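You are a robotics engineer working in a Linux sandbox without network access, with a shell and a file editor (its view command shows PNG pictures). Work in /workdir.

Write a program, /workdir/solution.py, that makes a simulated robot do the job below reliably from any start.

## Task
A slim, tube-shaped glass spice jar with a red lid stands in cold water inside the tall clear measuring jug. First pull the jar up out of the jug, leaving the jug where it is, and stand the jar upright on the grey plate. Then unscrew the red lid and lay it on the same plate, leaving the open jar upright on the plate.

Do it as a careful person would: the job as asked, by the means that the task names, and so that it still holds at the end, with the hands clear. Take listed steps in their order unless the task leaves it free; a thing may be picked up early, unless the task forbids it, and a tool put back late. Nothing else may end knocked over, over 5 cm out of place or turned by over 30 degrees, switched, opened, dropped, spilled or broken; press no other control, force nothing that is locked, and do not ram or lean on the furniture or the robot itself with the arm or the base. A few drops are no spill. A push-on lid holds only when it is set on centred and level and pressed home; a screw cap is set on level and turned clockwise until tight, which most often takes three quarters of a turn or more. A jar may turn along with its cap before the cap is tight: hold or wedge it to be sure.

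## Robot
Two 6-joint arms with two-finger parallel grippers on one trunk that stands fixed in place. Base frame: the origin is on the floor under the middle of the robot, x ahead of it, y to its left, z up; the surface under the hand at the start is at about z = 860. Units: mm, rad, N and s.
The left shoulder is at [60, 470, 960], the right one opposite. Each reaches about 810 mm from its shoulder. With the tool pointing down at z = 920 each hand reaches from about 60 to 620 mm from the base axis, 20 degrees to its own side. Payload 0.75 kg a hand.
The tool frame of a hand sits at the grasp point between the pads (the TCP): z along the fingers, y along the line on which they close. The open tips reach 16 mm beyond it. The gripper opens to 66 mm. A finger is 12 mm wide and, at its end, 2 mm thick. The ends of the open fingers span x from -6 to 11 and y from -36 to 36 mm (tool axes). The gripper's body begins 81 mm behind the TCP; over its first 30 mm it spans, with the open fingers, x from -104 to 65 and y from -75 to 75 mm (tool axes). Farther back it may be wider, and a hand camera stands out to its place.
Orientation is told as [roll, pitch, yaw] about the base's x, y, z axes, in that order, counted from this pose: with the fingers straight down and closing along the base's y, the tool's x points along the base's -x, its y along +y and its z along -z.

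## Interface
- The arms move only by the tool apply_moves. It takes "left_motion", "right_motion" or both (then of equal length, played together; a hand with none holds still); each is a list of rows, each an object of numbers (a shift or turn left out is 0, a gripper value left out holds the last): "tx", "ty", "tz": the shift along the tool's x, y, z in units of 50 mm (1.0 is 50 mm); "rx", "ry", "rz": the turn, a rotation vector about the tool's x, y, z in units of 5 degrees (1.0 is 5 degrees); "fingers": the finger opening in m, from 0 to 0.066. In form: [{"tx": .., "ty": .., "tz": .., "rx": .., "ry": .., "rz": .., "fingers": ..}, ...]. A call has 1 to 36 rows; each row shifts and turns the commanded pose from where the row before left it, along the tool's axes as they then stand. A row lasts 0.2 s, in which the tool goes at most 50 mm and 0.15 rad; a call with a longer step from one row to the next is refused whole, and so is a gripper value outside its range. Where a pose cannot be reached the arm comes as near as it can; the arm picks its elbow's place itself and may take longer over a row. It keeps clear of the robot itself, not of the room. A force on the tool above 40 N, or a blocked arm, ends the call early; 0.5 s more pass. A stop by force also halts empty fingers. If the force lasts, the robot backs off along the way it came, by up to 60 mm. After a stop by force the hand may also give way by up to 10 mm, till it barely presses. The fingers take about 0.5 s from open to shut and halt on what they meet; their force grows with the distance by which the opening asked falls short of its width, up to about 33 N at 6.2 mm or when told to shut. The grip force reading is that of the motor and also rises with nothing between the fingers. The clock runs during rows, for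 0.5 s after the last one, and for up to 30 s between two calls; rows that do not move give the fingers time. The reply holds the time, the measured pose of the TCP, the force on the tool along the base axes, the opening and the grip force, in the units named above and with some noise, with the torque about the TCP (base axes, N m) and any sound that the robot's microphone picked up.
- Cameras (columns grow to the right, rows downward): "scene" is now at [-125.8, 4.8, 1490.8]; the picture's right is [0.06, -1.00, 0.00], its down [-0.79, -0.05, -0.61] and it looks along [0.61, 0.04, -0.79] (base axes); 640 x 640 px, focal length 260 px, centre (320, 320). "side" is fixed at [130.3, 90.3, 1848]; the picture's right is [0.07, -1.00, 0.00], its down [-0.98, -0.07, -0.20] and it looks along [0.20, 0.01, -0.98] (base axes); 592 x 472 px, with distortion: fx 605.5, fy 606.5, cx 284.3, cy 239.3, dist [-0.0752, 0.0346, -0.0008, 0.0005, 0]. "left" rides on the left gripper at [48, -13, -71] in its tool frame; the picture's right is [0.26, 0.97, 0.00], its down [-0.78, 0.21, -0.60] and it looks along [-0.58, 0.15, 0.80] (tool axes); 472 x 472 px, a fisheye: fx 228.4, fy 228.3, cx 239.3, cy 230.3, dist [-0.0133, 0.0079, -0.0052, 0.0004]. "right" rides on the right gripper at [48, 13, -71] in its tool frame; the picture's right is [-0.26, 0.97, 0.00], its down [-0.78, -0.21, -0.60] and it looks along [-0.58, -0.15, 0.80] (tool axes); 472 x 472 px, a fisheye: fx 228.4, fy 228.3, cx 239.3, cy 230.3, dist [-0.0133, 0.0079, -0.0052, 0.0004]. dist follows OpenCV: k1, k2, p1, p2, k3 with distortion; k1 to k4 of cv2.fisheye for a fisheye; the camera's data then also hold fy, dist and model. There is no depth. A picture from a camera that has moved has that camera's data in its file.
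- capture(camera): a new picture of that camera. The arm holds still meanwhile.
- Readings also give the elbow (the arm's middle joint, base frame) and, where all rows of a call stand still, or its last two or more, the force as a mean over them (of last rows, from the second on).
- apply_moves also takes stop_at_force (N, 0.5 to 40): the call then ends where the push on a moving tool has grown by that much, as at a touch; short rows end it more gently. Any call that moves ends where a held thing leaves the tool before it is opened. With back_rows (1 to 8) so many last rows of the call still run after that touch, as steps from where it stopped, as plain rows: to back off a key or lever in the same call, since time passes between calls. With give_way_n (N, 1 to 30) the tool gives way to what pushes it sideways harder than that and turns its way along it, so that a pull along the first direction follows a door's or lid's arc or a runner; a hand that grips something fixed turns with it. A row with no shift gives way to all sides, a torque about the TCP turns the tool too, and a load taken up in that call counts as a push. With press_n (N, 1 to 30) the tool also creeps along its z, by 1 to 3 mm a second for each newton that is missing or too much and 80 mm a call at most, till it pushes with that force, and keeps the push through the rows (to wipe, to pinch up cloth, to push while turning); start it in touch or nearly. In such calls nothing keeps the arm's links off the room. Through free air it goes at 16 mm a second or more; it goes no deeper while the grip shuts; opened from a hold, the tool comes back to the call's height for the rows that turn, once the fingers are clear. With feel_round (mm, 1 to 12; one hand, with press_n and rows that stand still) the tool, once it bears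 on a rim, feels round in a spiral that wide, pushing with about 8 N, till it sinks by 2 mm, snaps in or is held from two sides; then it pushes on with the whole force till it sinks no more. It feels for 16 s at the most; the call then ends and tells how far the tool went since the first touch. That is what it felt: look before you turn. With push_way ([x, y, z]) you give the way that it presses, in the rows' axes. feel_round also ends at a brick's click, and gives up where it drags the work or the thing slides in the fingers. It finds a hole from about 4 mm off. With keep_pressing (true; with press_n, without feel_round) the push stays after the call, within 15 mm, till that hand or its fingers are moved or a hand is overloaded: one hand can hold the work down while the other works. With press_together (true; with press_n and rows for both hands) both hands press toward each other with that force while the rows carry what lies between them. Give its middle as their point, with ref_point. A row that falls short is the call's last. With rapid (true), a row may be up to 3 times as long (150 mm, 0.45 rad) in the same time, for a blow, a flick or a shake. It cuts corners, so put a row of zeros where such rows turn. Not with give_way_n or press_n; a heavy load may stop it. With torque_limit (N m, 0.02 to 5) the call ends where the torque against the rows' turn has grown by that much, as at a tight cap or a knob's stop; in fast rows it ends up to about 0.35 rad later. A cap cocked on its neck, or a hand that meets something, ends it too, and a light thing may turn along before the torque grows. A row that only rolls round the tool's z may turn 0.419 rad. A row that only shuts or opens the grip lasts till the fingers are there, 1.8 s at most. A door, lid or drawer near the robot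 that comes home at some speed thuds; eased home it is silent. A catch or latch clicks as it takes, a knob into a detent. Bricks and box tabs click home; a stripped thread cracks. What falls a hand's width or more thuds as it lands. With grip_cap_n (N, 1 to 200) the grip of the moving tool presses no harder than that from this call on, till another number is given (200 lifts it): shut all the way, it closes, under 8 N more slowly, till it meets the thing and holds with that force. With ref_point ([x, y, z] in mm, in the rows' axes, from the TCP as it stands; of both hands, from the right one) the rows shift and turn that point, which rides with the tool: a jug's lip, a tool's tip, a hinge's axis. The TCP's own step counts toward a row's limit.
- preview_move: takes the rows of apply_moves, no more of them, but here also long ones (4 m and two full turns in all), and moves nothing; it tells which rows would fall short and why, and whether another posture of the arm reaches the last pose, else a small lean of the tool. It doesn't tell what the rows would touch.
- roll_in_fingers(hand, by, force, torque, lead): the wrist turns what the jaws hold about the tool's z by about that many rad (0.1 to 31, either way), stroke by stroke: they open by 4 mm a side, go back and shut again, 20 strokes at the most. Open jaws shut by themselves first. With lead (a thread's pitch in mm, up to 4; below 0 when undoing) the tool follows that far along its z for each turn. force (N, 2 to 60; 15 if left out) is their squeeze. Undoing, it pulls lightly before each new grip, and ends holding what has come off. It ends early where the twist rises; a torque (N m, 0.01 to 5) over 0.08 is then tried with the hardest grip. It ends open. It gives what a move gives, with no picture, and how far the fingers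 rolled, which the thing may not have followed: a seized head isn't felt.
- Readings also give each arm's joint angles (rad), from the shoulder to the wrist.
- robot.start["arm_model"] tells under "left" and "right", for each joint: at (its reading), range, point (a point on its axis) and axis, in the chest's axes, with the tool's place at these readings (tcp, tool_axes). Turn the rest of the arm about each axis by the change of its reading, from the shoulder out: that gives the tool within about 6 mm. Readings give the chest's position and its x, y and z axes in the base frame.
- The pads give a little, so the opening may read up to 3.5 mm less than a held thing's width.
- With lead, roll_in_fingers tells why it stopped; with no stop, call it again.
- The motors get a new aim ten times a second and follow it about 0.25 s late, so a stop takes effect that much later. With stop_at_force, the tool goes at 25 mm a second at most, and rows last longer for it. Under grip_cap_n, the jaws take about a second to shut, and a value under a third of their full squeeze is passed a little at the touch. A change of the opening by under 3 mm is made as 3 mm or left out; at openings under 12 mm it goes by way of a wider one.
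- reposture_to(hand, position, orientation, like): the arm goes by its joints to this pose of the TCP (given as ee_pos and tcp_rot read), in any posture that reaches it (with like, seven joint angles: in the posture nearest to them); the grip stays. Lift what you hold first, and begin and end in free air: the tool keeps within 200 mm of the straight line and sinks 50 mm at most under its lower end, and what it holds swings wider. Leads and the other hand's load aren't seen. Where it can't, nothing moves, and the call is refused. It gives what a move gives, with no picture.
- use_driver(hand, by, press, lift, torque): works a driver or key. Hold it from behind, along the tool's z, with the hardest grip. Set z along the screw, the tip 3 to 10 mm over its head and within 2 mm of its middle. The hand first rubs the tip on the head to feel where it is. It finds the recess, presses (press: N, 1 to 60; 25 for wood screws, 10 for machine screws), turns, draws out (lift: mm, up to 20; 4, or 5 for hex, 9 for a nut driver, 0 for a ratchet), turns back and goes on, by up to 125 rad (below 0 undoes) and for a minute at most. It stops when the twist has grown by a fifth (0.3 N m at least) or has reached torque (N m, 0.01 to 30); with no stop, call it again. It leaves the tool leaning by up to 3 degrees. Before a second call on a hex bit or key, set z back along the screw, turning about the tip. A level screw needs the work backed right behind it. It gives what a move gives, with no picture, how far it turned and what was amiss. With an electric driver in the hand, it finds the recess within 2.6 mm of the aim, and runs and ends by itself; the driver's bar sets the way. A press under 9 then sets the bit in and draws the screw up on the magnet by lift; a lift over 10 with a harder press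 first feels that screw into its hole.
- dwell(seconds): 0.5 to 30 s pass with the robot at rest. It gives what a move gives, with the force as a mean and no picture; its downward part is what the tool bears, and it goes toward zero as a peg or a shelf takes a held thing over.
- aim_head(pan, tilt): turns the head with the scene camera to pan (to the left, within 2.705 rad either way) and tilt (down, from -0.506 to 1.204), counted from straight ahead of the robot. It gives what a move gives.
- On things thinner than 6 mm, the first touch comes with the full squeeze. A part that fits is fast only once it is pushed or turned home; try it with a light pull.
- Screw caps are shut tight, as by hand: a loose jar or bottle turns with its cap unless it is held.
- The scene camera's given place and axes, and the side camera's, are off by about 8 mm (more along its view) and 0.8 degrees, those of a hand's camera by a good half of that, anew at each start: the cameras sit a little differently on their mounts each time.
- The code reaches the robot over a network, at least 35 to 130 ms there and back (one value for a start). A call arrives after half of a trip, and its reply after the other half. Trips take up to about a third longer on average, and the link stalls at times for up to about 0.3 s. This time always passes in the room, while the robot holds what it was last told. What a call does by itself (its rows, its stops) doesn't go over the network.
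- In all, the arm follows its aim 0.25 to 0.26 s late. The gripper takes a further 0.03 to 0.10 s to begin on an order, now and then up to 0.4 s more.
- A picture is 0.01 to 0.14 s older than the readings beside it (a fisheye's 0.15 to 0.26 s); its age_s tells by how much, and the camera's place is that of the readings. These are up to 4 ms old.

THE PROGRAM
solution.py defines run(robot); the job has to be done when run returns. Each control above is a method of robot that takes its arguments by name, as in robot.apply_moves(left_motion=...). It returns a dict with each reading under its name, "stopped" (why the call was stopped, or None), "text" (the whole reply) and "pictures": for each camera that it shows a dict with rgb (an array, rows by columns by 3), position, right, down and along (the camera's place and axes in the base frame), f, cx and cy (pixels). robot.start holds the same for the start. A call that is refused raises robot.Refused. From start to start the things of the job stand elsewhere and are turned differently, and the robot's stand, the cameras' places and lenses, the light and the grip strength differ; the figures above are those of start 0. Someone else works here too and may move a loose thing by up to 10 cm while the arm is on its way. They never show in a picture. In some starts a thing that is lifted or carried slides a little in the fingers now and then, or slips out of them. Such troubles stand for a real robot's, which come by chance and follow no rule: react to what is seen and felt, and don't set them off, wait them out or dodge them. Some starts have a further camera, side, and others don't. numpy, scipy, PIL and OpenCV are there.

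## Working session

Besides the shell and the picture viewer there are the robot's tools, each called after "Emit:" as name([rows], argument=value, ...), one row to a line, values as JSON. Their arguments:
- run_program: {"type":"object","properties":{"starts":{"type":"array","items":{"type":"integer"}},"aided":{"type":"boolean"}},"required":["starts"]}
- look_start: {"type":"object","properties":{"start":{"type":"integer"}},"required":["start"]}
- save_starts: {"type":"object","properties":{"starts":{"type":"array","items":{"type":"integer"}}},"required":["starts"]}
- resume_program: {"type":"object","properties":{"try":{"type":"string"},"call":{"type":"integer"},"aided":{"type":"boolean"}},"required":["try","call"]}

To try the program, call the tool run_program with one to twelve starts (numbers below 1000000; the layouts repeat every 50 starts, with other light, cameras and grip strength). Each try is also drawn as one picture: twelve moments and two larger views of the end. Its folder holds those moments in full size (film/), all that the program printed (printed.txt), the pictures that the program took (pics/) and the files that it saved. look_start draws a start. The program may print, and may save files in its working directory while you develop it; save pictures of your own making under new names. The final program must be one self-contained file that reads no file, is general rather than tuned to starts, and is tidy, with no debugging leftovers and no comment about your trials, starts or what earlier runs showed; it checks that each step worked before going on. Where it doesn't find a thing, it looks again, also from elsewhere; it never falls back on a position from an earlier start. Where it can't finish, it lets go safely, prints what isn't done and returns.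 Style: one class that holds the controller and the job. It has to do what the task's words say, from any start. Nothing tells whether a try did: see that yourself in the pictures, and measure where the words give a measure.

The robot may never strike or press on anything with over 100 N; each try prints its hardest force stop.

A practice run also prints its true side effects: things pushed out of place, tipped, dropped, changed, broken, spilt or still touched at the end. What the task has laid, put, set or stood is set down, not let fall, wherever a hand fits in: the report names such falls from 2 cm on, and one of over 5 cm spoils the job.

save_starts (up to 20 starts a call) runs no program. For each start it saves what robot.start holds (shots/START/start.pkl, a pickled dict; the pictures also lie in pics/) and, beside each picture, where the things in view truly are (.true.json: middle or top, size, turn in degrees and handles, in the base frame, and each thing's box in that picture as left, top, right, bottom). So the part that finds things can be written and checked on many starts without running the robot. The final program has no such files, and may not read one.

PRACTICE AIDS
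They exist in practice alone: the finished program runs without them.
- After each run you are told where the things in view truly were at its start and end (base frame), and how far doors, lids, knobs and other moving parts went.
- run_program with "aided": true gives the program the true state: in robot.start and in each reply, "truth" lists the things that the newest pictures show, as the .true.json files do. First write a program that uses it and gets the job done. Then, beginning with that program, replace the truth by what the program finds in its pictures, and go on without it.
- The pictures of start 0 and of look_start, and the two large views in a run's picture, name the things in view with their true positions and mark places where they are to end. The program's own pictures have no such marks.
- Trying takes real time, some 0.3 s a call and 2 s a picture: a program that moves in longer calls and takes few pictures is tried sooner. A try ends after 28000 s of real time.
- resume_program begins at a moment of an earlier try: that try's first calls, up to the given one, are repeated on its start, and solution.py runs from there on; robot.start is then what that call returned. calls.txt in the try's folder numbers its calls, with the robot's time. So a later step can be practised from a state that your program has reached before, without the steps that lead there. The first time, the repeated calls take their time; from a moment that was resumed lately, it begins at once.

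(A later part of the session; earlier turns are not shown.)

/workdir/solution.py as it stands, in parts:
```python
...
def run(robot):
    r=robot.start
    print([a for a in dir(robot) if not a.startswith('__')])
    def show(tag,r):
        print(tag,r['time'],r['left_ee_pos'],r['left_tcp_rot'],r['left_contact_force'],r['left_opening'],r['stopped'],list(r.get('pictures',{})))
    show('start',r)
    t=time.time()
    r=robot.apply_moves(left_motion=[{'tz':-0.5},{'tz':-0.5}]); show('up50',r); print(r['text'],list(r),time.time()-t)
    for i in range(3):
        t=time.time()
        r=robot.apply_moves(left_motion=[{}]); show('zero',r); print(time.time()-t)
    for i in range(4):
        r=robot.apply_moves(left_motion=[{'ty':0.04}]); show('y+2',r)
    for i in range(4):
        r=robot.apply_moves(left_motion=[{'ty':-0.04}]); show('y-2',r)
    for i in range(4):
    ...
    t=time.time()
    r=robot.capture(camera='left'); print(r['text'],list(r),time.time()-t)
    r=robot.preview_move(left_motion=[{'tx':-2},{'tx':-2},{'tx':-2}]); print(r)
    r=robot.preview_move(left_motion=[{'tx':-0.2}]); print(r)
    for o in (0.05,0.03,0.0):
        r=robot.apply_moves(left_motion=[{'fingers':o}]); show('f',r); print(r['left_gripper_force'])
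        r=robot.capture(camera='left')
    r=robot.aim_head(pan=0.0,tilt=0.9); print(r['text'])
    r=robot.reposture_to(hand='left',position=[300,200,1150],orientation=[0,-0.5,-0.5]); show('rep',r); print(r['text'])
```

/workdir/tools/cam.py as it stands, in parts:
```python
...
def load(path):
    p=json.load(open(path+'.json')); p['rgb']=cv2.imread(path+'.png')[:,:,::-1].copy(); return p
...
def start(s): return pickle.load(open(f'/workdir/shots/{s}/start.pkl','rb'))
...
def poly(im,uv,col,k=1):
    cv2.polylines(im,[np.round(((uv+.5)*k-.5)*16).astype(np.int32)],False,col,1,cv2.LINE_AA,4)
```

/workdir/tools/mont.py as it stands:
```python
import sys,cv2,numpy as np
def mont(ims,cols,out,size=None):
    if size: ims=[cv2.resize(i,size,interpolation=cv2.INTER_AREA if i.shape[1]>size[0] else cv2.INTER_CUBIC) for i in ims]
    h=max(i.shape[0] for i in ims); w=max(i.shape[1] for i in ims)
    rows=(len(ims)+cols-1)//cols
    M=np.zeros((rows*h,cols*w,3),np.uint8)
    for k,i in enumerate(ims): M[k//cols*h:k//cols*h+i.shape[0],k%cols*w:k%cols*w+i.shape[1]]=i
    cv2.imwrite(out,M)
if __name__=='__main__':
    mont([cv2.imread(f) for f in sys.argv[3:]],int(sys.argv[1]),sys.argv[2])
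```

View /workdir/out/m.png

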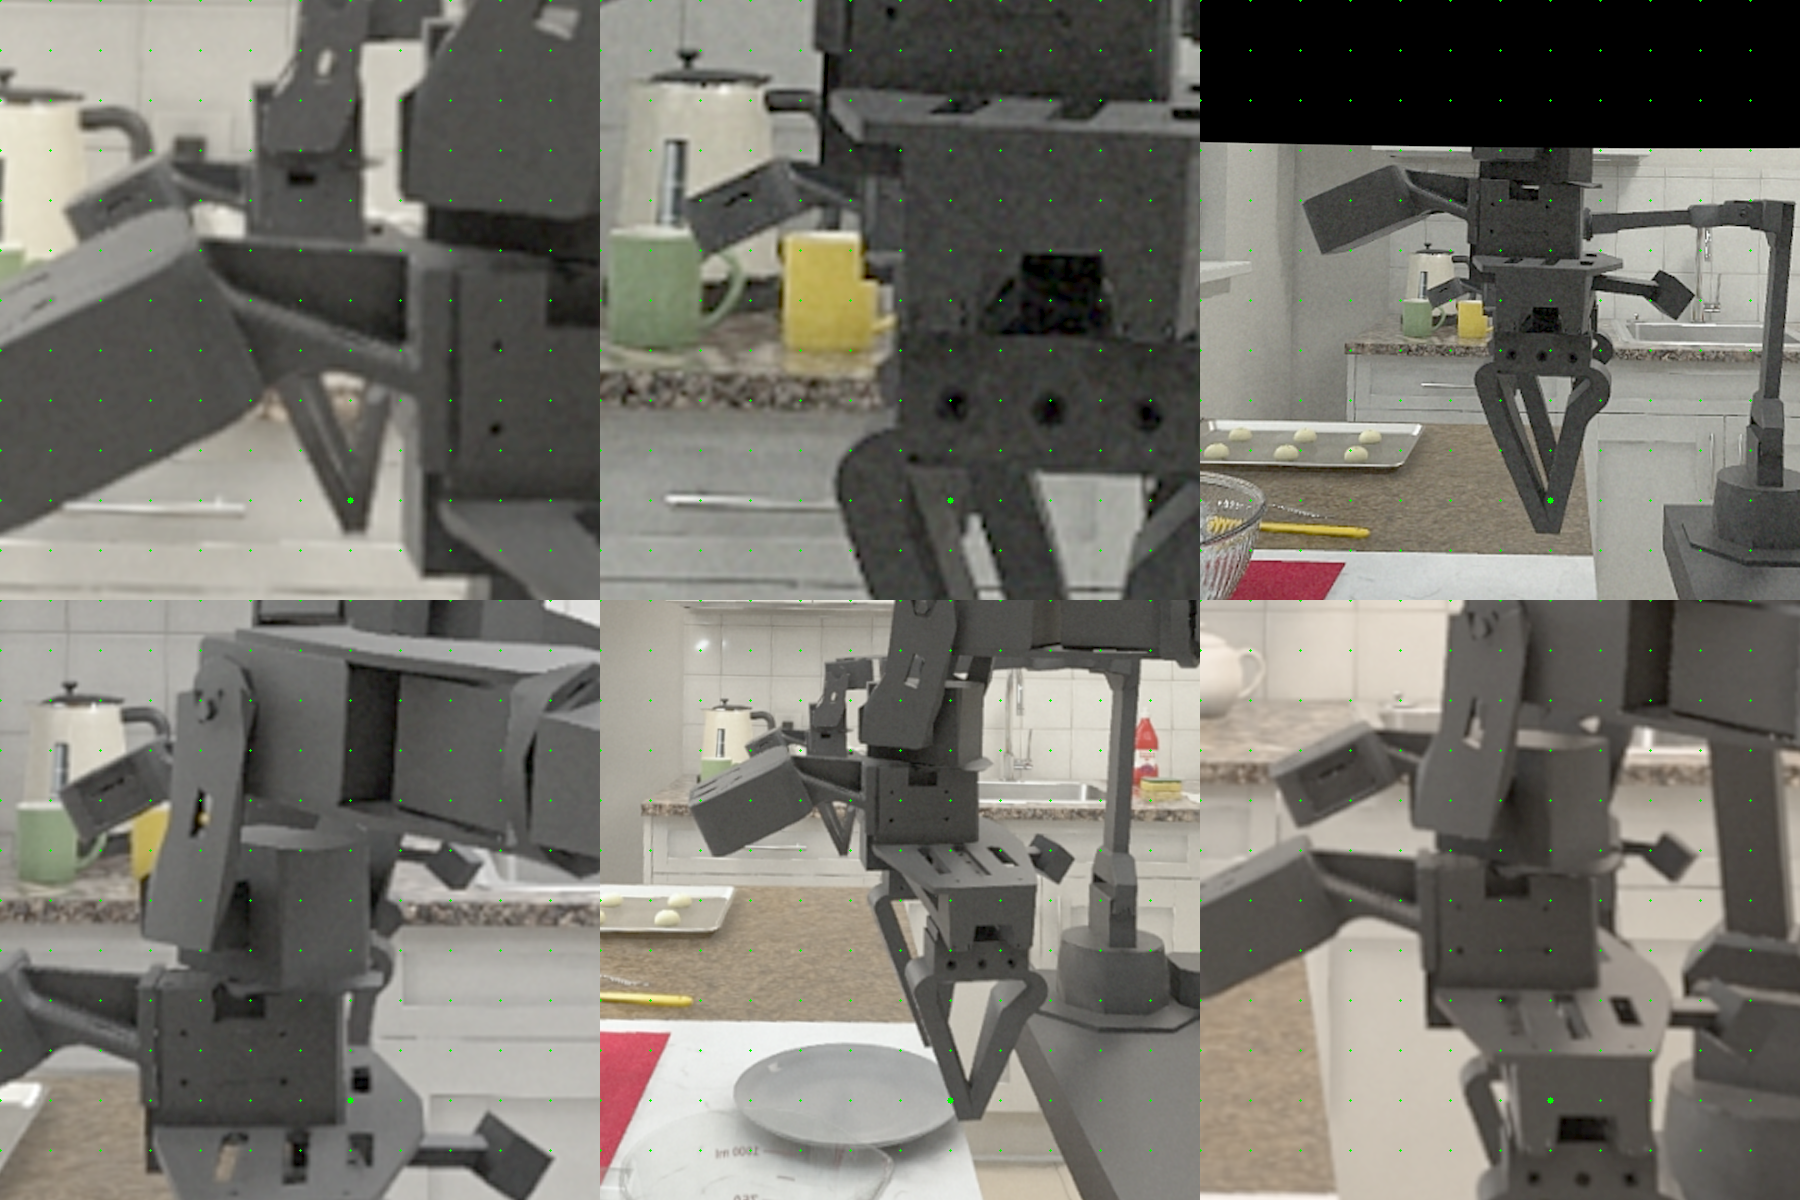

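```bash
cd /workdir; mkdir -p src; cat > src/core.py <<'E'
from types import SimpleNamespace

import cv2
import numpy as np
from scipy.ndimage import map_coordinates
from scipy.optimize import least_squares
from scipy.spatial.transform import Rotation

HANDS = ("left", "right")
UP = np.array([0.0, 0.0, 1.0])
TOOL_DOWN = np.diag([-1.0, 1.0, -1.0])
COUNTER_Z = 860.0
LID_RADIUS, LID_HEIGHT = 19.3, 18.0
JAR_HEIGHT = 103.0
TIP = 16.0
WRIST_TO_TCP = 200.0
ARM_REACH = 597.0
FINGER_EDGES = (
    ((-1.2, 0.2, 16.0), (-21.4, 5.7, -40.0), 16, 1),
    ((8.4, 2.4, 16.0), (14.8, 15.4, -15.0), 12, -1),
    ((7.0, 0.2, 16.0), (0.2, 0.2, 16.0), 5, 1),
)
CAMERA_PLACE = np.array([48.2, -12.8, -71.2])
CAMERA_AXES = np.array([[0.2562, 0.9666, 0.0], [-0.7758, 0.2056, -0.5966], [-0.5767, 0.1529, 0.8026]])


def unit(v):
    return v / np.linalg.norm(v, axis=-1, keepdims=True)


def turn(rotvec):
    return Rotation.from_rotvec(rotvec).as_matrix()


def turn_between(a, b):
    return Rotation.from_matrix(b @ a.T).as_rotvec()


def nearest_rotation(m):
    u, _, vt = np.linalg.svd(m)
    return u @ vt


def sample(image, uv):
    return map_coordinates(image, [uv[..., 1], uv[..., 0]], order=1, mode="nearest")


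def to_pixels(view, local):
    k = view.dist
    if view.fisheye:
        r = np.hypot(local[..., 0], local[..., 1]) + 1e-9
        t = np.arctan2(r, local[..., 2])
        bent = t * np.polyval([k[3], k[2], k[1], k[0], 1.0], np.minimum(t, 1.6) ** 2)
        return local[..., :2] * (bent / r)[..., None] * view.f + view.centre
    x, y = np.moveaxis(local[..., :2] / np.maximum(local[..., 2:], 1e-6), -1, 0)
    r2 = x * x + y * y
    gain = np.polyval([k[4], k[1], k[0], 1.0], np.minimum(r2, 1.5))
    bent = [x * gain + 2 * k[2] * x * y + k[3] * (r2 + 2 * x * x),
            y * gain + 2 * k[3] * x * y + k[2] * (r2 + 2 * y * y)]
    return np.stack(bent, -1) * view.f + view.centre


def project(view, points):
    return to_pixels(view, (points - view.position) @ view.axes)


def rays(view, uv):
    wanted = (np.asarray(uv, float) - view.centre) / view.f
    flat = wanted.copy()
    for _ in range(10):
        if view.fisheye:
            t = np.linalg.norm(flat, axis=-1, keepdims=True) + 1e-9
            local = np.concatenate([flat * np.sin(t) / t, np.cos(t)], -1)
        else:
            local = np.concatenate([flat, np.ones_like(flat[..., :1])], -1)
        flat += wanted - (to_pixels(view, local) - view.centre) / view.f
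    return unit(local) @ view.axes.T


def on_level(view, uv, z):
    way = rays(view, uv)
    return view.position + way * (z - view.position[2]) / np.minimum(way[..., 2:], -1e-3)


def ring(centre, radius, axis=UP, count=48):
    a = unit(np.cross(axis, [0.3, 0.9, 0.1]))
    t = np.linspace(0, 2 * np.pi, count, endpoint=False)[:, None]
    return centre + radius * (np.cos(t) * a + np.sin(t) * np.cross(axis, a))


def redness(rgb):
    r, g, b = np.moveaxis(cv2.GaussianBlur(rgb.astype(np.float32), (0, 0), 0.8), -1, 0)
    return (r - g - np.maximum(g - b, 0)) / (r + 40)


class Unfinished(Exception):
    pass


class JarJob:
    def __init__(self, robot):
        self.robot = robot
        self.state = dict(robot.start)
        self.arm = {}
        for hand, side in zip(HANDS, (1, -1)):
            flip = np.array([1, side, 1])
            self.arm[hand] = SimpleNamespace(
                side=side,
                shoulder=np.add(robot.start["chest position"], robot.start["arm_model"][hand]["point"][1]),
                camera_place=CAMERA_PLACE * flip,
                camera_axes=nearest_rotation((CAMERA_AXES * flip * [[side], [1], [1]]).T),
                skew=np.eye(3))

    def call(self, control, **args):
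        reply = getattr(self.robot, control)(**args)
        self.state.update(reply)
        return reply

    def read_pose(self, hand):
        axes = Rotation.from_euler("xyz", self.state[hand + "_tcp_rot"]).as_matrix() @ TOOL_DOWN
        return np.array(self.state[hand + "_ee_pos"], float), axes

    def pose(self, hand):
        position, axes = self.read_pose(hand)
        return position, self.arm[hand].skew @ axes

    def opening(self, hand):
        return self.state[hand + "_opening"]

    def rows(self, hand, path, step, step_turn=0.12):
        position, axes = self.read_pose(hand)
        rows = []
        for goal, goal_axes in path:
            spin = turn_between(axes, self.arm[hand].skew.T @ goal_axes)
            count = int(max(np.linalg.norm(goal - position) / step, np.linalg.norm(spin) / step_turn)) + 1
            for _ in range(count):
                values = np.r_[axes.T @ (goal - position) / 50, np.degrees(axes.T @ spin) / 5] / count
                rows.append(dict(zip(("tx", "ty", "tz", "rx", "ry", "rz"), values.tolist())))
                axes = turn(spin / count) @ axes
            position = goal
        return rows

    def play(self, hand, rows, **options):
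        for first in range(0, len(rows), 36):
            stopped = self.call("apply_moves", **{hand + "_motion": rows[first:first + 36]}, **options)["stopped"]
            if stopped:
                return stopped
        return None

    def move(self, hand, path, step=25.0, **options):
        return self.play(hand, self.rows(hand, path, step), **options)

    def settle(self, hand, position, axes, within=1.2, step=25.0, tries=5):
        for _ in range(tries):
            stopped = self.move(hand, [(position, axes)], step)
            now, now_axes = self.pose(hand)
            if stopped or (np.linalg.norm(now - position) < within and np.linalg.norm(turn_between(now_axes, axes)) < 0.025):
                return stopped
        return None

    def fingers(self, hand, width, **options):
        return self.play(hand, [{"fingers": width / 1000}, {}], **options)

    def outward(self, hand, point):
        return unit((point - self.arm[hand].shoulder) * [1, 1, 0])

    def leaning(self, out, lean):
        z = out * np.sin(lean) - UP * np.cos(lean)
        y = np.cross(UP, out)
        return np.column_stack([np.cross(y, z), y, z])

    def reaches(self, hand, position, axes):
        return np.linalg.norm(position - WRIST_TO_TCP * axes[:, 2] - self.arm[hand].shoulder) < ARM_REACH

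    def from_above(self, hand, point, least=0.0):
        for lean in np.arange(least, 1.0, 0.01):
            axes = self.leaning(self.outward(hand, point), lean)
            if self.reaches(hand, point, self.arm[hand].skew.T @ axes):
                return axes
        return None

    def look(self, camera):
        picture = self.robot.capture(camera=camera)["pictures"][camera]
        return self.make_view(camera, picture)

    def make_view(self, camera, picture):
        view = SimpleNamespace(
            camera=camera, rgb=np.asarray(picture["rgb"]), fisheye=picture.get("model") == "fisheye",
            f=np.array([picture["f"], picture.get("fy", picture["f"])]),
            centre=np.array([picture["cx"], picture["cy"]]), dist=picture.get("dist", np.zeros(5)),
            position=np.array(picture["position"], float),
            axes=nearest_rotation(np.array([picture["right"], picture["down"], picture["along"]], float).T))
        if camera in HANDS:
            self.place_view(view)
        return view

    def place_view(self, view):
        arm = self.arm[view.camera]
        position, axes = self.pose(view.camera)
        view.position, view.axes = position + axes @ arm.camera_place, axes @ arm.camera_axes

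    def calibrate(self, view):
        arm = self.arm[view.camera]
        points, ways, signs = [], [], []
        for side in (-1, 1):
            for a, b, count, sign in FINGER_EDGES:
                a, b = (np.add(p, [0, self.opening(view.camera) / 2, 0]) * [1, side, 1] for p in (a, b))
                points.append(np.linspace(a, b, count + 1)[1:])
                ways += [unit(b - a)] * count
                signs += [-side * sign] * count
        points, nominal = np.vstack(points), CAMERA_PLACE * [1, arm.side, 1]

        def pixels(place, shift=0.0):
            return to_pixels(view, (points + shift - place[..., None, :]) @ arm.camera_axes)

        along = unit(pixels(nominal, np.array(ways)) - pixels(nominal))
        out = along[:, ::-1] * [1, -1] * np.array(signs)[:, None]
        grey = cv2.GaussianBlur(view.rgb.astype(np.float32).mean(2), (0, 0), 0.8)
        light = np.log(grey + 30)
        span = np.arange(-13.0, 13.1)
        places = nominal + np.stack(np.meshgrid(span, span, span), -1).reshape(-1, 3)
        uv = pixels(places)
        place = places[np.clip(sample(light, uv + 2.5 * out) - sample(light, uv - 2.5 * out), -0.3, 0.5).sum(1).argmax()]
        for _ in range(2):
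            probes = pixels(place)[:, None] + out[:, None] * np.arange(-4, 4.1, 0.25)[:, None]
            rise = sample(grey, probes + 0.7 * out[:, None]) - sample(grey, probes - 0.7 * out[:, None])
            edges, seen = probes[np.arange(len(probes)), rise.argmax(1)], rise.max(1) > 10
            fit = least_squares(lambda p: ((edges - pixels(p)) * out).sum(1) * seen, place, loss="cauchy", f_scale=0.5)
            place = fit.x
        if np.mean(seen & (np.abs(fit.fun) < 1.0)) < 0.7:
            return False
        arm.camera_place = place
        self.place_view(view)
        return True

    def straight_edges(self, view):
        size, focal = 900, 230.0
        grid = (np.stack(np.meshgrid(np.arange(size), np.arange(size)), -1) - size / 2) / focal
        source = to_pixels(view, np.dstack([grid, np.ones((size, size))])).astype(np.float32)
        grey = (255 * (cv2.cvtColor(view.rgb, cv2.COLOR_RGB2GRAY) / 255) ** 0.7).astype(np.uint8)
        flat = cv2.remap(grey, source, None, cv2.INTER_CUBIC, borderMode=cv2.BORDER_REPLICATE)
        found = cv2.createLineSegmentDetector(cv2.LSD_REFINE_STD, 0.7, 0.6, 1.2).detect(flat)[0]
        if found is None:
            return np.zeros((0, 2, 3))
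        ends = unit(np.dstack([(found.reshape(-1, 2, 2) - size / 2) / focal, np.ones((len(found), 2))]))
        keep = np.linalg.norm(ends[:, 0] - ends[:, 1], axis=1) > 0.07
        hidden = self.own_hand(view, 6)
        for share in (0.15, 0.5, 0.85):
            keep &= sample(hidden, to_pixels(view, ends[:, 0] * share + ends[:, 1] * (1 - share))) == 0
        return ends[keep] @ view.axes.T

    def own_hand(self, view, margin):
        arm = self.arm[view.camera]
        half = self.opening(view.camera) / 2
        mask = np.ones(view.rgb.shape[:2], np.uint8)
        cv2.circle(mask, tuple(view.centre.astype(int).tolist()), 243, 0, -1)
        mask[[0, -1]] = mask[:, [0, -1]] = 1
        blade = [(-1.2, 0, 16), (8.4, 0, 16), (8.4, 2.4, 16), (14.8, 15.4, -15), (20, 5, -30), (20, 22, -30), (-24, 6, -46)]
        knuckle = [(x, y, z) for x, z in ((21, -31), (29, -40), (29, -50), (22, -66), (-24, -66), (-24, -46)) for y in (5.5, 27)]
        parts = [np.add(part, [0, half, 0]) * [1, side, 1] for part in (blade, knuckle) for side in (-1, 1)]
        parts.append(np.array([(x, y, z) for x in (-24, 20) for y in (-75, 75) for z in (-64, -66)]))
        parts.append(np.array([(x, y, z) for x in (-104, 0) for y in (-75, 75) for z in (-66, -110)]))
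        for corners in parts:
            lines = np.linspace(corners[:, None], corners[None], 12).reshape(12, -1, 3)
            uv = np.round(to_pixels(view, (lines - arm.camera_place) @ arm.camera_axes)).astype(np.int32)
            part = np.zeros_like(mask)
            cv2.polylines(part, list(np.ascontiguousarray(uv.transpose(1, 0, 2))), False, 1)
            cv2.drawContours(mask, cv2.findContours(part, cv2.RETR_EXTERNAL, cv2.CHAIN_APPROX_SIMPLE)[0], -1, 1, -1)
        return cv2.dilate(mask, np.ones((2 * margin + 1,) * 2, np.uint8)).astype(np.float32)

    def level(self, view, spread=0.04):
        arm = self.arm[view.camera]
        ends = self.straight_edges(view)
        if len(ends) < 6:
            return False
        length = np.linalg.norm(ends[:, 0] - ends[:, 1], axis=1)
        normal, middle = unit(np.cross(ends[:, 0], ends[:, 1])), unit(ends.sum(1))
        noise = np.hypot(0.001 / length ** 1.2, 0.003)

        def misses(spin):
            back = np.swapaxes(turn(spin), -1, -2)
            return normal @ back / np.sqrt(np.maximum(1 - (middle @ back) ** 2, 0.05))

        span = np.radians(np.arange(-10.0, 10.1))
        spins = np.stack(np.meshgrid(span, span, span), -1).reshape(-1, 3)
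        votes = np.exp(-0.5 * (np.abs(misses(spins)).min(2) / np.hypot(noise, 0.012)) ** 2) @ length ** 0.7
        spin = spins[(votes - 0.03 * ((spins / spread) ** 2).sum(1)).argmax()]
        for slack in (0.012, 0.005, 0.0):
            miss, sigma = np.abs(misses(spin)), np.hypot(noise, slack)
            used = np.flatnonzero(miss.min(1) < 3 * sigma)
            axis = miss.argmin(1)[used]
            fit = least_squares(lambda s: np.r_[misses(s)[used, axis] / sigma[used], s / spread], spin, loss="cauchy")
            spin = fit.x
        doubt = np.sqrt(np.diag(np.linalg.inv(fit.jac.T @ fit.jac + np.eye(3) / spread ** 2)))
        view.level = (spin, doubt, len(used))
        if len(used) < 6 or doubt.max() > 0.02:
            return False
        arm.skew = turn(spin) @ arm.skew
        self.place_view(view)
        return True

    def lid_outline(self, view, top, axis, normals):
        rim = np.vstack([ring(top - axis * depth, radius, axis, 90) for depth, radius in
                         ((0.0, LID_RADIUS - 1.5), (1.5, LID_RADIUS), (LID_HEIGHT, LID_RADIUS))])
        uv = project(view, rim)
        return uv[(uv @ normals.T).argmax(0)]

    def fit_lid(self, view, top, axis=UP):
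        red = redness(view.rgb)
        hidden = self.own_hand(view, 3) if view.camera in HANDS else np.zeros_like(red)
        t = np.linspace(0, 2 * np.pi, 60, endpoint=False)
        normals = np.column_stack([np.cos(t), np.sin(t)])
        for reach in (0.35, 0.2, 0.1):
            outline = self.lid_outline(view, top, axis, normals)
            size = np.linalg.norm(outline - outline.mean(0), axis=1).mean()
            offsets = np.arange(-1, 1.001, 0.02) * max(reach * size, 3.0)
            probes = outline[:, None] + normals[:, None] * offsets[:, None]
            fall = sample(red, probes - normals[:, None]) - sample(red, probes + normals[:, None])
            edges = probes[np.arange(len(t)), fall.argmax(1)]
            free = sample(hidden, edges) == 0
            seen = free & (fall.max(1) > 0.04)
            if seen.sum() < 12:
                return None
            fit = least_squares(lambda p: ((edges - self.lid_outline(view, p, axis, normals)) * normals).sum(1) * seen,
                                top, loss="cauchy", f_scale=max(0.5, 0.15 * reach * size), x_scale=10.0)
            top = fit.x
        good = seen & (np.abs(fit.fun) < 1.2)
        view.lid = (edges, good)
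        return SimpleNamespace(top=top, share=good.sum() / max(free.sum(), 1), count=good.sum())

    def red_blobs(self, view, z):
        count, _, stats, centres = cv2.connectedComponentsWithStats((redness(view.rgb) > 0.25).astype(np.uint8))
        found = []
        for area, centre in zip(stats[1:, cv2.CC_STAT_AREA], centres[1:]):
            top = on_level(view, centre, z - LID_HEIGHT / 2) + UP * LID_HEIGHT / 2
            outline = project(view, np.vstack([ring(top, LID_RADIUS), ring(top - UP * LID_HEIGHT, LID_RADIUS)]))
            if 0.45 < area / max(cv2.contourArea(cv2.convexHull(outline.astype(np.float32))), 40) < 1.7:
                found.append(top)
        return found
E
cat > src/exp1.py <<'E'

np.set_printoptions(suppress=True,precision=1,linewidth=200)
import pickle
class Dev(JarJob):
    log=[]
    def call(self,control,**a):
        r=super().call(control,**a)
        if r.get('stopped'): print('   STOP',r['stopped'])
        return r
    def look(self,camera):
        v=super().look(camera)
        self.log.append(dict(camera=camera,state={k:x for k,x in self.state.items() if k not in('pictures','text')},tag=getattr(self,'tag','')))
        pickle.dump(self.log,open('log.pkl','wb'))
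        return v
    def tr(self,name):
        for t in self.state.get('truth',[]):
            self.T[t['name']]=t
        return self.T[name]
    def show(self,tag,h):
        p,R=self.pose(h)
        print(tag,h,self.state['time'],p,'z',R[:,2]*57.3,'F',self.state[h+'_contact_force'],'op',self.opening(h),self.state[h+'_gripper_force'])
    def see(self,h,tag,guess=None):
        self.tag=tag
        v=self.look(h); ok=self.level(v)
        out=f'  {tag} skew {np.degrees(Rotation.from_matrix(self.arm[h].skew).as_rotvec())} {ok} {np.degrees(v.level[1]) if hasattr(v,"level") else None}'
        f=None
        if guess is not None:
            c=sorted(self.red_blobs(v,guess[2]),key=lambda t:np.linalg.norm(t-guess))
            f=self.fit_lid(v,c[0] if c and np.linalg.norm(c[0]-guess)<150 else guess)
            if f: out+=f' lid {f.top} {f.share:.2f} {f.count}'
        print(out); return f
def run(robot):
    j=Dev(robot); j.T={}; h='left'
    print(type(robot.start.get('truth')))
    lid=np.array(j.tr('lid')['centre'])+[0,0,9]; pl=np.array(j.tr('side plate')['centre'])
    print('true lid',lid,'plate',pl)
    v=j.make_view(h,robot.start['pictures'][h]); print('cal',j.calibrate(v),j.arm[h].camera_place); j.level(v)
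    p,R=j.pose('right'); j.move('right',[(p+[0,0,30],R),(np.array([250,-380,1100.]),j.leaning(unit(np.array([1,.5,0])),0))])
    p,R=j.pose(h); j.move(h,[(np.array([p[0],p[1],max(p[2],1080)]),R)])
    for z,name in ((1080,'high'),(1035,'rim')):
        g=np.array([lid[0],lid[1],z]); j.settle(h,g,j.from_above(h,g),within=4); j.show(name,h)
        f=j.see(h,name,lid); lid=f.top
    j.fingers(h,53)
    for dz,name in ((26,'over'),(20,'over2'),(4,'on')):
        g=lid+[0,0,dz]; R=j.from_above(h,g); g=g-R[:,0]*3.6
        if name=='on': j.fingers(h,48)
        j.settle(h,g,R,step=8); j.show(name,h)
        f=j.see(h,name,lid); lid=f.top
    j.fingers(h,0); j.show('shut',h)
    f=j.see(h,'shut',lid)
    p,R=j.pose(h)
    foot=lid-UP*JAR_HEIGHT; rel=R.T@(foot-p); out=j.outward(h,p)
    def carry(foot):
        for lean in np.arange(0,1,.01):
            A=turn(-np.cross(UP,out)*lean)@R
            if j.reaches(h,foot-A@rel,A): return foot-A@rel,A
    for dz in (20,50,90,130,165):
        j.move(h,[carry(foot+UP*dz)],step=15); j.show(f'up{dz}',h)
    j.see(h,'up')
    if j.opening(h)<30: return
    spot=foot+unit((pl-foot)*[1,1,0])*130
    d=(spot-j.arm[h].shoulder)*[1,1,0]
    spot=foot-out*130+np.array([60,0,0]) if np.linalg.norm(d)>540 else spot
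    if np.linalg.norm((pl-j.arm[h].shoulder)[:2])<590: spot=np.array([*(pl[:2]-j.outward(h,pl)[:2]*25),869])
    print('spot',spot)
    j.move(h,[carry(spot+UP*165)],step=20); j.show('across',h)
    j.move(h,[carry(spot+UP*20)],step=20); j.show('low',h); j.see(h,'low')
    j.move(h,[carry(spot-UP*25)],step=4,stop_at_force=5); j.show('touch',h)
    j.fingers(h,60); j.show('open',h)
    p,R=j.pose(h); j.move(h,[(p-R[:,2]*40,R)]); j.see(h,'left',spot+UP*103)
E
cat src/core.py src/exp1.py > solution.py
```

```text
(no output)
```

Emit:
run_program(starts=[0,3], aided=true)

```text
start 0: the program ran to its end; ended at 34 s after 35 calls; force stops 0; side effects: none; picture: runs/004_start0/film.png
truly, at the start (base frame, mm): saffron jar middle [381.0, 200.0, 914.0], turned -90.0 degrees; side plate middle [384.0, -5.0, 870.0], turned 97.0 degrees; lid middle [381.0, 200.0, 958.0], turned -90.0 degrees; measuring jug middle [396.0, 200.0, 932.0], turned 0.0 degrees; pestle middle [571.0, 500.0, 879.0], turned -82.0 degrees; linen drawer middle [513.0, -520.0, 742.0], slid to 0.0 (shut 0.0, open 340.0); dish of chopped pistachios middle [650.0, 300.0, 875.0], turned -90.0 degrees; spatula middle [680.0, -385.0, 864.0], turned -8.0 degrees; teaspoon middle [690.0, -445.0, 867.0], turned -5.0 degrees; nankhatai round middle [650.0, -705.0, 873.0], turned 10.0 degrees; utensil drawer middle [513.0, 160.0, 742.0], slid to 0.0 (shut 0.0, open 340.0); ramekin of semolina middle [770.0, 310.0, 883.0], turned -90.0 degrees; pinch bowl middle [713.0, 89.0, 881.0], turned -90.0 degrees
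truly, at the end (base frame, mm): saffron jar middle [371.0, 19.0, 916.0], turned -90.0 degrees; side plate middle [384.0, -5.0, 870.0], turned 97.0 degrees; lid middle [371.0, 19.0, 961.0], turned -90.0 degrees; measuring jug middle [396.0, 200.0, 932.0], turned 0.0 degrees; utensil drawer middle [513.0, 160.0, 742.0], slid to 0.0 (shut 0.0, open 340.0); pinch bowl middle [713.0, 89.0, 881.0], turned -90.0 degrees; mixing bowl middle [750.0, -100.0, 919.0], turned -90.0 degrees; dish of chopped pistachios middle [650.0, 300.0, 875.0], turned -90.0 degrees
truly, parts that move: linen drawer slides from 0 (shut) to 340 (open) mm: 0 at the start, 0 to 0 on the way, 0 at the end; utensil drawer slides from 0 (shut) to 340 (open) mm: 0 at the start, 0 to 0 on the way, 0 at the end
<class 'list'>
true lid [381. 200. 967.] plate [384.  -5. 870.]
cal True [ 48.2 -19.3 -76.6]
high left 6.5 [ 381.8  199.6 1079.8] z [  0.    0.4 -57.3] F [-13.6, 11.2, -9.3] op 66.0 0.1
  high skew [-1.4  1.3  1.7] True [0.2 0.2 0.2] lid [383.9 197.7 960.8] 0.80 48
rim left 7.7 [ 384.4  195.1 1034.3] z [ -0.3   0.4 -57.3] F [5.2, -5.5, 5.5] op 66.0 0.0
  rim skew [-1.2  1.7  2.4] True [0.2 0.4 0.2] lid [384.1 198.1 960.8] 0.73 44
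over left 12.5 [386.7 195.9 986.5] z [  0.3  -0.3 -57.3] F [-3.2, 2.7, 0.3] op 53.1 0.1
  over skew [-0.1  3.9  1.1] True [0.3 0.3 0.3] lid [380.4 199.2 966.7] 0.73 44
over2 left 15.3 [382.9 196.7 986.7] z [  0.3  -0.3 -57.3] F [13.6, -10.5, 2.0] op 53.1 0.1
  over2 skew [-1.4  1.7  2.6] True [0.7 0.5 0.3] lid [382.5 197.9 966.1] 0.85 51
on left 18.9 [385.2 195.5 970.8] z [ -0.1  -0.1 -57.3] F [-12.7, 10.4, -3.7] op 47.9 0.1
  on skew [-1.3  0.   2.8] True [0.3 0.2 0.4] lid [382.7 198.1 965.6] 0.78 42
shut left 20.3 [385.4 195.3 970.3] z [  1.5   0.2 -57.3] F [-7.9, 5.9, 0.5] op 37.3 33.4
  shut skew [-0.4  0.6  2.3] True [0.2 0.2 0.3] lid [382.5 198.7 966.4] 0.86 37
up20 left 21.6 [385.5 195.6 984.2] z [  0.3   1.6 -57.3] F [-8.4, 6.8, -7.2] op 37.3 32.7
up50 left 22.7 [ 386.4  195.  1009.6] z [ -0.2   2.  -57.3] F [-0.6, 0.2, -9.0] op 37.3 32.7
up90 left 24.1 [ 385.9  194.8 1058.2] z [  0.7   1.  -57.3] F [1.4, -0.4, -8.7] op 37.3 33.1
up130 left 25.3 [ 382.8  197.4 1107.6] z [  1.5   0.2 -57.3] F [-5.3, 5.0, -11.3] op 37.3 32.9
up165 left 26.3 [ 384.   198.  1144.4] z [  2.    0.4 -57.3] F [-14.9, 14.5, -15.4] op 37.3 33.3
  up skew [-1.6  1.6  1.4] True [0.5 0.2 0.2]
spot [369.9  15.7 869. ]
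across left 28.9 [ 347.1   33.7 1137.3] z [ 13.5  -9.5 -54.9] F [-12.8, 23.4, -17.0] op 37.3 33.1
low left 31.1 [369.5  12.8 997.7] z [  2.5  -0.1 -57.2] F [-17.7, 26.0, -11.0] op 37.3 33.1
  low skew [-0.7  0.4  1.8] True [0.2 0.6 0.2]
   STOP stopped in row 2 (left hand): the force on the tool changed by as much as was asked; the commanded pose now lies on the row's line, as far along as the tool got
touch left 32.4 [369.1  12.9 999.7] z [  3.5   0.8 -57.2] F [-15.1, 24.0, -10.1] op 37.3 33.8
open left 33.6 [ 369.4   12.1 1003.4] z [  3.6   0.6 -57.2] F [-16.8, 23.6, -8.4] op 60.4 0.1
  left skew [-0.9  1.   1.3] True [0.2 0.6 0.1] lid [370.9  16.8 969.6] 0.72 43

start 3: the program ran to its end; ended at 45 s after 42 calls; force stops 0; side effects: none; picture: runs/004_start3/film.png
truly, at the start (base frame, mm): saffron jar middle [440.0, 66.0, 914.0], turned -90.0 degrees; side plate middle [437.0, -189.0, 870.0], turned 113.0 degrees; lid middle [440.0, 66.0, 958.0], turned -90.0 degrees; measuring jug middle [455.0, 66.0, 932.0], turned 0.0 degrees; utensil drawer middle [513.0, 60.0, 742.0], slid to 0.0 (shut 0.0, open 340.0); dish of chopped pistachios middle [650.0, 200.0, 875.0], turned -90.0 degrees
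truly, at the end (base frame, mm): saffron jar middle [394.0, 154.0, 910.0], turned -91.0 degrees; side plate middle [437.0, -189.0, 870.0], turned 113.0 degrees; lid middle [394.0, 154.0, 954.0], turned -91.0 degrees; measuring jug middle [455.0, 66.0, 932.0], turned 0.0 degrees; dish of chopped pistachios middle [650.0, 200.0, 875.0], turned -90.0 degrees; utensil drawer middle [513.0, 60.0, 742.0], slid to 0.0 (shut 0.0, open 340.0); pestle middle [630.0, 366.0, 879.0], turned -82.0 degrees; pinch bowl middle [713.0, -11.0, 881.0], turned -90.0 degrees; ramekin of semolina middle [770.0, 210.0, 883.0], turned -90.0 degrees; fluted ramekin middle [787.0, 20.0, 879.0], turned -90.0 degrees
truly, parts that move: utensil drawer slides from 0 (shut) to 340 (open) mm: 0 at the start, 0 to 0 on the way, 0 at the end
<class 'list'>
true lid [440.  66. 967.] plate [ 437. -189.  870.]
cal True [ 43.2 -10.7 -69.7]
high left 9.5 [ 439.5   66.2 1076.2] z [  7.2  -7.4 -56.4] F [-0.6, 1.6, -7.9] op 66.0 0.0
  high skew [2.5 0.4 0.5] True [0.2 0.3 0.4] lid [441.1  58.4 967.5] 0.73 44
rim left 11.8 [ 441.    57.8 1037.1] z [  4.9  -5.6 -56.8] F [3.4, -3.0, 7.5] op 66.0 0.1
  rim skew [ 2.6  0.9 -0.2] True [0.3 0.3 0.2] lid [440.7  57.3 959.9] 0.72 43
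over left 19.0 [443.6  55.5 981. ] z [ -0.5   0.4 -57.3] F [25.0, -26.1, 7.3] op 53.0 0.1
  over skew [ 5.1 -1.3  2. ] True [0.4 0.7 0.4] lid [438.7  60.2 970.7] 0.75 45
over2 left 21.2 [440.7  57.8 991.2] z [ -0.1  -0.  -57.3] F [26.3, -26.9, 8.9] op 53.0 0.0
  over2 skew [ 3.1  3.3 -1.5] True [0.3 0.2 0.3] lid [437.2  58.7 967.2] 0.65 39
on left 27.5 [439.5  54.8 974.8] z [  0.4  -0.4 -57.3] F [-4.4, 4.2, -2.6] op 48.0 0.0
  on skew [ 1.6  4.9 -2.4] True [0.3 0.4 0.4] lid [436.   59.8 969.4] 0.74 39
shut left 29.1 [440.   55.2 974.9] z [ -1.4  -2.  -57.2] F [8.6, -10.2, 4.4] op 37.9 32.9
  shut skew [ 0.3  7.1 -2.8] True [0.3 0.5 0.6] lid [434.6  59.1 970.1] 0.80 32
up20 left 30.4 [437.1  59.  979.8] z [ -2.9  -3.9 -57.1] F [22.9, -25.6, 6.1] op 37.9 33.2
up50 left 31.9 [ 432.9   64.7 1020.7] z [ -0.   -6.9 -56.9] F [6.6, -7.8, -5.9] op 37.9 33.3
up90 left 33.4 [ 429.6   69.2 1065.9] z [  2.7  -9.9 -56.4] F [0.3, -0.9, -11.1] op 37.9 32.7
up130 left 34.6 [ 422.7   73.8 1101.7] z [  4.9 -12.7 -55.7] F [1.0, -1.6, -9.9] op 37.9 32.8
up165 left 35.8 [ 416.4   79.8 1142.2] z [  8.7 -16.7 -54.1] F [21.2, -22.6, 15.0] op 37.9 33.1
  up skew [ 2.3  1.2 -0.2] True [0.6 0.4 0.2]
spot [408.2 155.6 866.4]
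across left 37.5 [ 402.9  160.8 1158.5] z [  0.3  -7.6 -56.8] F [-19.1, 15.5, -18.8] op 37.9 33.0
low left 40.0 [413.4 152.7 998.3] z [ -3.4  -3.7 -57.1] F [-1.6, 2.4, 2.4] op 37.9 33.5
  low skew [ 4.7 -1.8 -1.8] True [0.2 0.2 0.4]
   STOP stopped in row 10 (left hand): the force on the tool changed by as much as was asked; the commanded pose now lies on the row's line, as far along as the tool got
touch left 42.8 [411.  151.7 972.4] z [ -2.6  -2.2 -57.2] F [-14.7, 12.2, -6.4] op 37.9 32.6
open left 44.0 [410.6 151.3 974.2] z [ -2.8  -2.3 -57.2] F [-13.6, 10.1, -4.8] op 60.0 0.0
  left skew [ 2.1  1.8 -0.6] True [0.2 0.3 0.2] lid [392.7 147.4 961.9] 0.80 48
```

```bash
cd /workdir; ls runs/004_start3 runs/004_start3/pics | head -40; cat > tools/replay.py <<'E'
import sys; sys.path.insert(0,'/workdir/tools'); sys.path.insert(0,'/workdir/src')
import glob,json,pickle,os,re
from cam import load,poly,start as shot
from mont import mont
import numpy as np, cv2
np.set_printoptions(suppress=True,precision=1,linewidth=200)
class FakeRobot:
    def __init__(s,st): s.start=st
def pics(run):
    fs=sorted(glob.glob(run+'/pics/*.png')); return [f[:-4] for f in fs if not os.path.basename(f).startswith('000')]
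E
python3 - <<'E'
import sys; sys.path.insert(0,'tools')
from replay import *
from core import *
run='runs/004_start3'; log=pickle.load(open(run+'/log.pkl','rb')); P=pics(run); print(len(P),len(log))
st=shot(3); j=JarJob(FakeRobot(st)); h='left'
v=j.make_view(h,st['pictures'][h]); j.calibrate(v); j.level(v); sk=j.arm[h].skew.copy()
ims=[]
for f,l in zip(P,log):
    j.state.update(l['state']); j.arm[h].skew=sk.copy()
    v=j.make_view(h,load(f)); j.level(v); print(l['tag'],np.degrees(Rotation.from_matrix(j.arm[h].skew).as_rotvec()),v.level[2])
    im=v.rgb[:,:,::-1].copy(); e=j.straight_edges(v)
    m=j.own_hand(v,0); im[m>0]=im[m>0]//2+np.array([60,0,0],np.uint8)
    for a,b in e:
        n=unit(np.cross(a,b)); k=np.abs(n).argmin(); t=np.linspace(0,1,8)[:,None]
        poly(im,project(v,v.position+a*t+b*(1-t)),[(0,0,255),(255,0,0),(0,255,255)][k] if abs(n[k])<.02 else (255,0,255))
    cv2.putText(im,l['tag'],(5,20),0,.7,(0,255,0),2); ims.append(im)
mont(ims,3,'out/m.png')
E
```

```text
runs/004_start3:
calls.txt
film
film.png
log.pkl
pics
printed.txt
solution.py

runs/004_start3/pics:
000_left.json
000_left.png
000_right.json
000_right.png
000_scene.json
000_scene.png
000_side.json
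000_side.png
008_left.json
008_left.png
011_left.json
011_left.png
020_left.json
020_left.png
023_left.json
023_left.png
031_left.json
031_left.png
034_left.json
034_left.png
041_left.json
041_left.png
045_left.json
045_left.png
050_left.json
050_left.png
9 9
high [2.5 0.4 0.5] 16
rim [ 2.6  0.9 -0.2] 29
over [ 4.6 -0.7  1.6] 8
over2 [ 3.1  3.3 -1.5] 12
on [ 1.8  2.8 -1.2] 14
shut [ 2.6  3.3 -0.3] 14
up [ 2.4  1.2 -0.2] 21
low [ 4.7 -1.8 -1.9] 12
left [ 2.1  1.8 -0.6] 18
```

View /workdir/out/m.png

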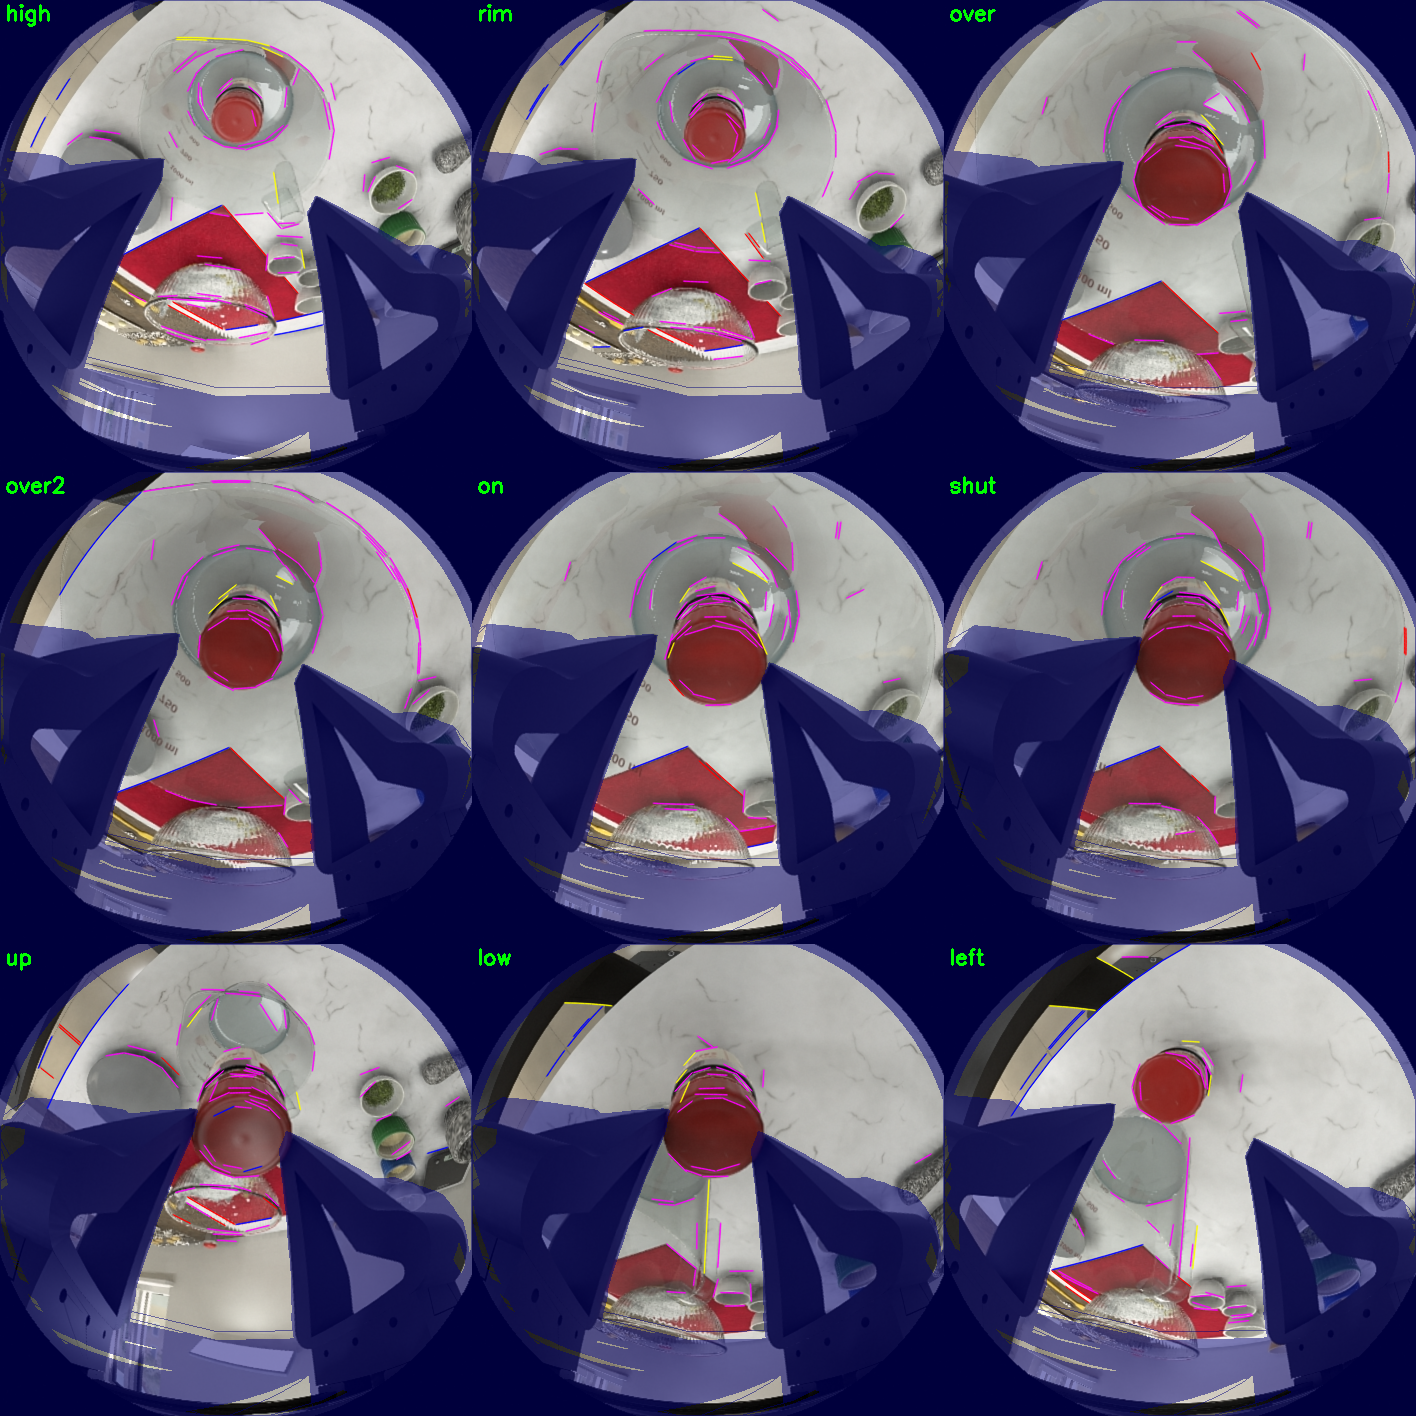

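```bash
cd /workdir; sed -i 's/^ARM_REACH = 597.0/ARM_REACH = 590.0/' src/core.py
python3 - <<'E'
s=open('src/exp1.py').read()
s=s.replace("v=self.look(h); ok=self.level(v)","v=self.look(h); ok=self.level(v,0.01) if tag in('high','rim','up') else None")
s=s[:s.index("    spot=foot+unit((pl-foot)")]+'''    spot=foot+np.array([-60,-135,-4])
    onpl=np.linalg.norm((pl-j.arm[h].shoulder)[:2])<700
    if onpl: spot=np.array([*(np.array(j.tr('side plate')['centre'])[:2]-j.outward(h,pl)[:2]*25),foot[2]+2.5])
    print('spot',spot,onpl)
    j.move(h,[carry(spot+UP*165)],step=20); j.show('across',h); j.see(h,'across')
    if j.opening(h)<30: return
    j.move(h,[carry(spot+UP*30),carry(spot+UP*12)],step=15); j.show('low',h); j.see(h,'low')
    p,R=j.pose(h)
    j.move(h,[(p-UP*30,R)],step=4,stop_at_force=6); j.show('touch',h)
    j.fingers(h,60); j.show('open',h)
    p,R=j.pose(h); j.move(h,[(p-R[:,2]*40,R)]); j.see(h,'left',spot+UP*103)
'''
s=s.replace("""    def show(self,tag,h):
""","""    def show(self,tag,h):
        for n in ('saffron jar','measuring jug','side plate'):
            old=self.T.get(n); 
            try: new=self.tr(n)
            except KeyError: continue
            if old and n!='saffron jar' and np.linalg.norm(np.subtract(old['centre'],new['centre']))>1.5: print('   MOVED',n,old['centre'],new['centre'],new['yaw'])
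""")
s=s.replace("        print(out); return f","        print(out); return f").replace("v=super().look(camera)\n","r=self.robot.capture(camera=camera); self.state['truth']=r.get('truth',[]); v=self.make_view(camera,r['pictures'][camera])\n")
s=s.replace("        print(out); return f","        t=self.tr('lid'); print(out,'| true',t['centre'],t['tilt']); return f")
open('src/exp1.py','w').write(s)
E
cat src/core.py src/exp1.py > solution.py
```

```text
(no output)
```

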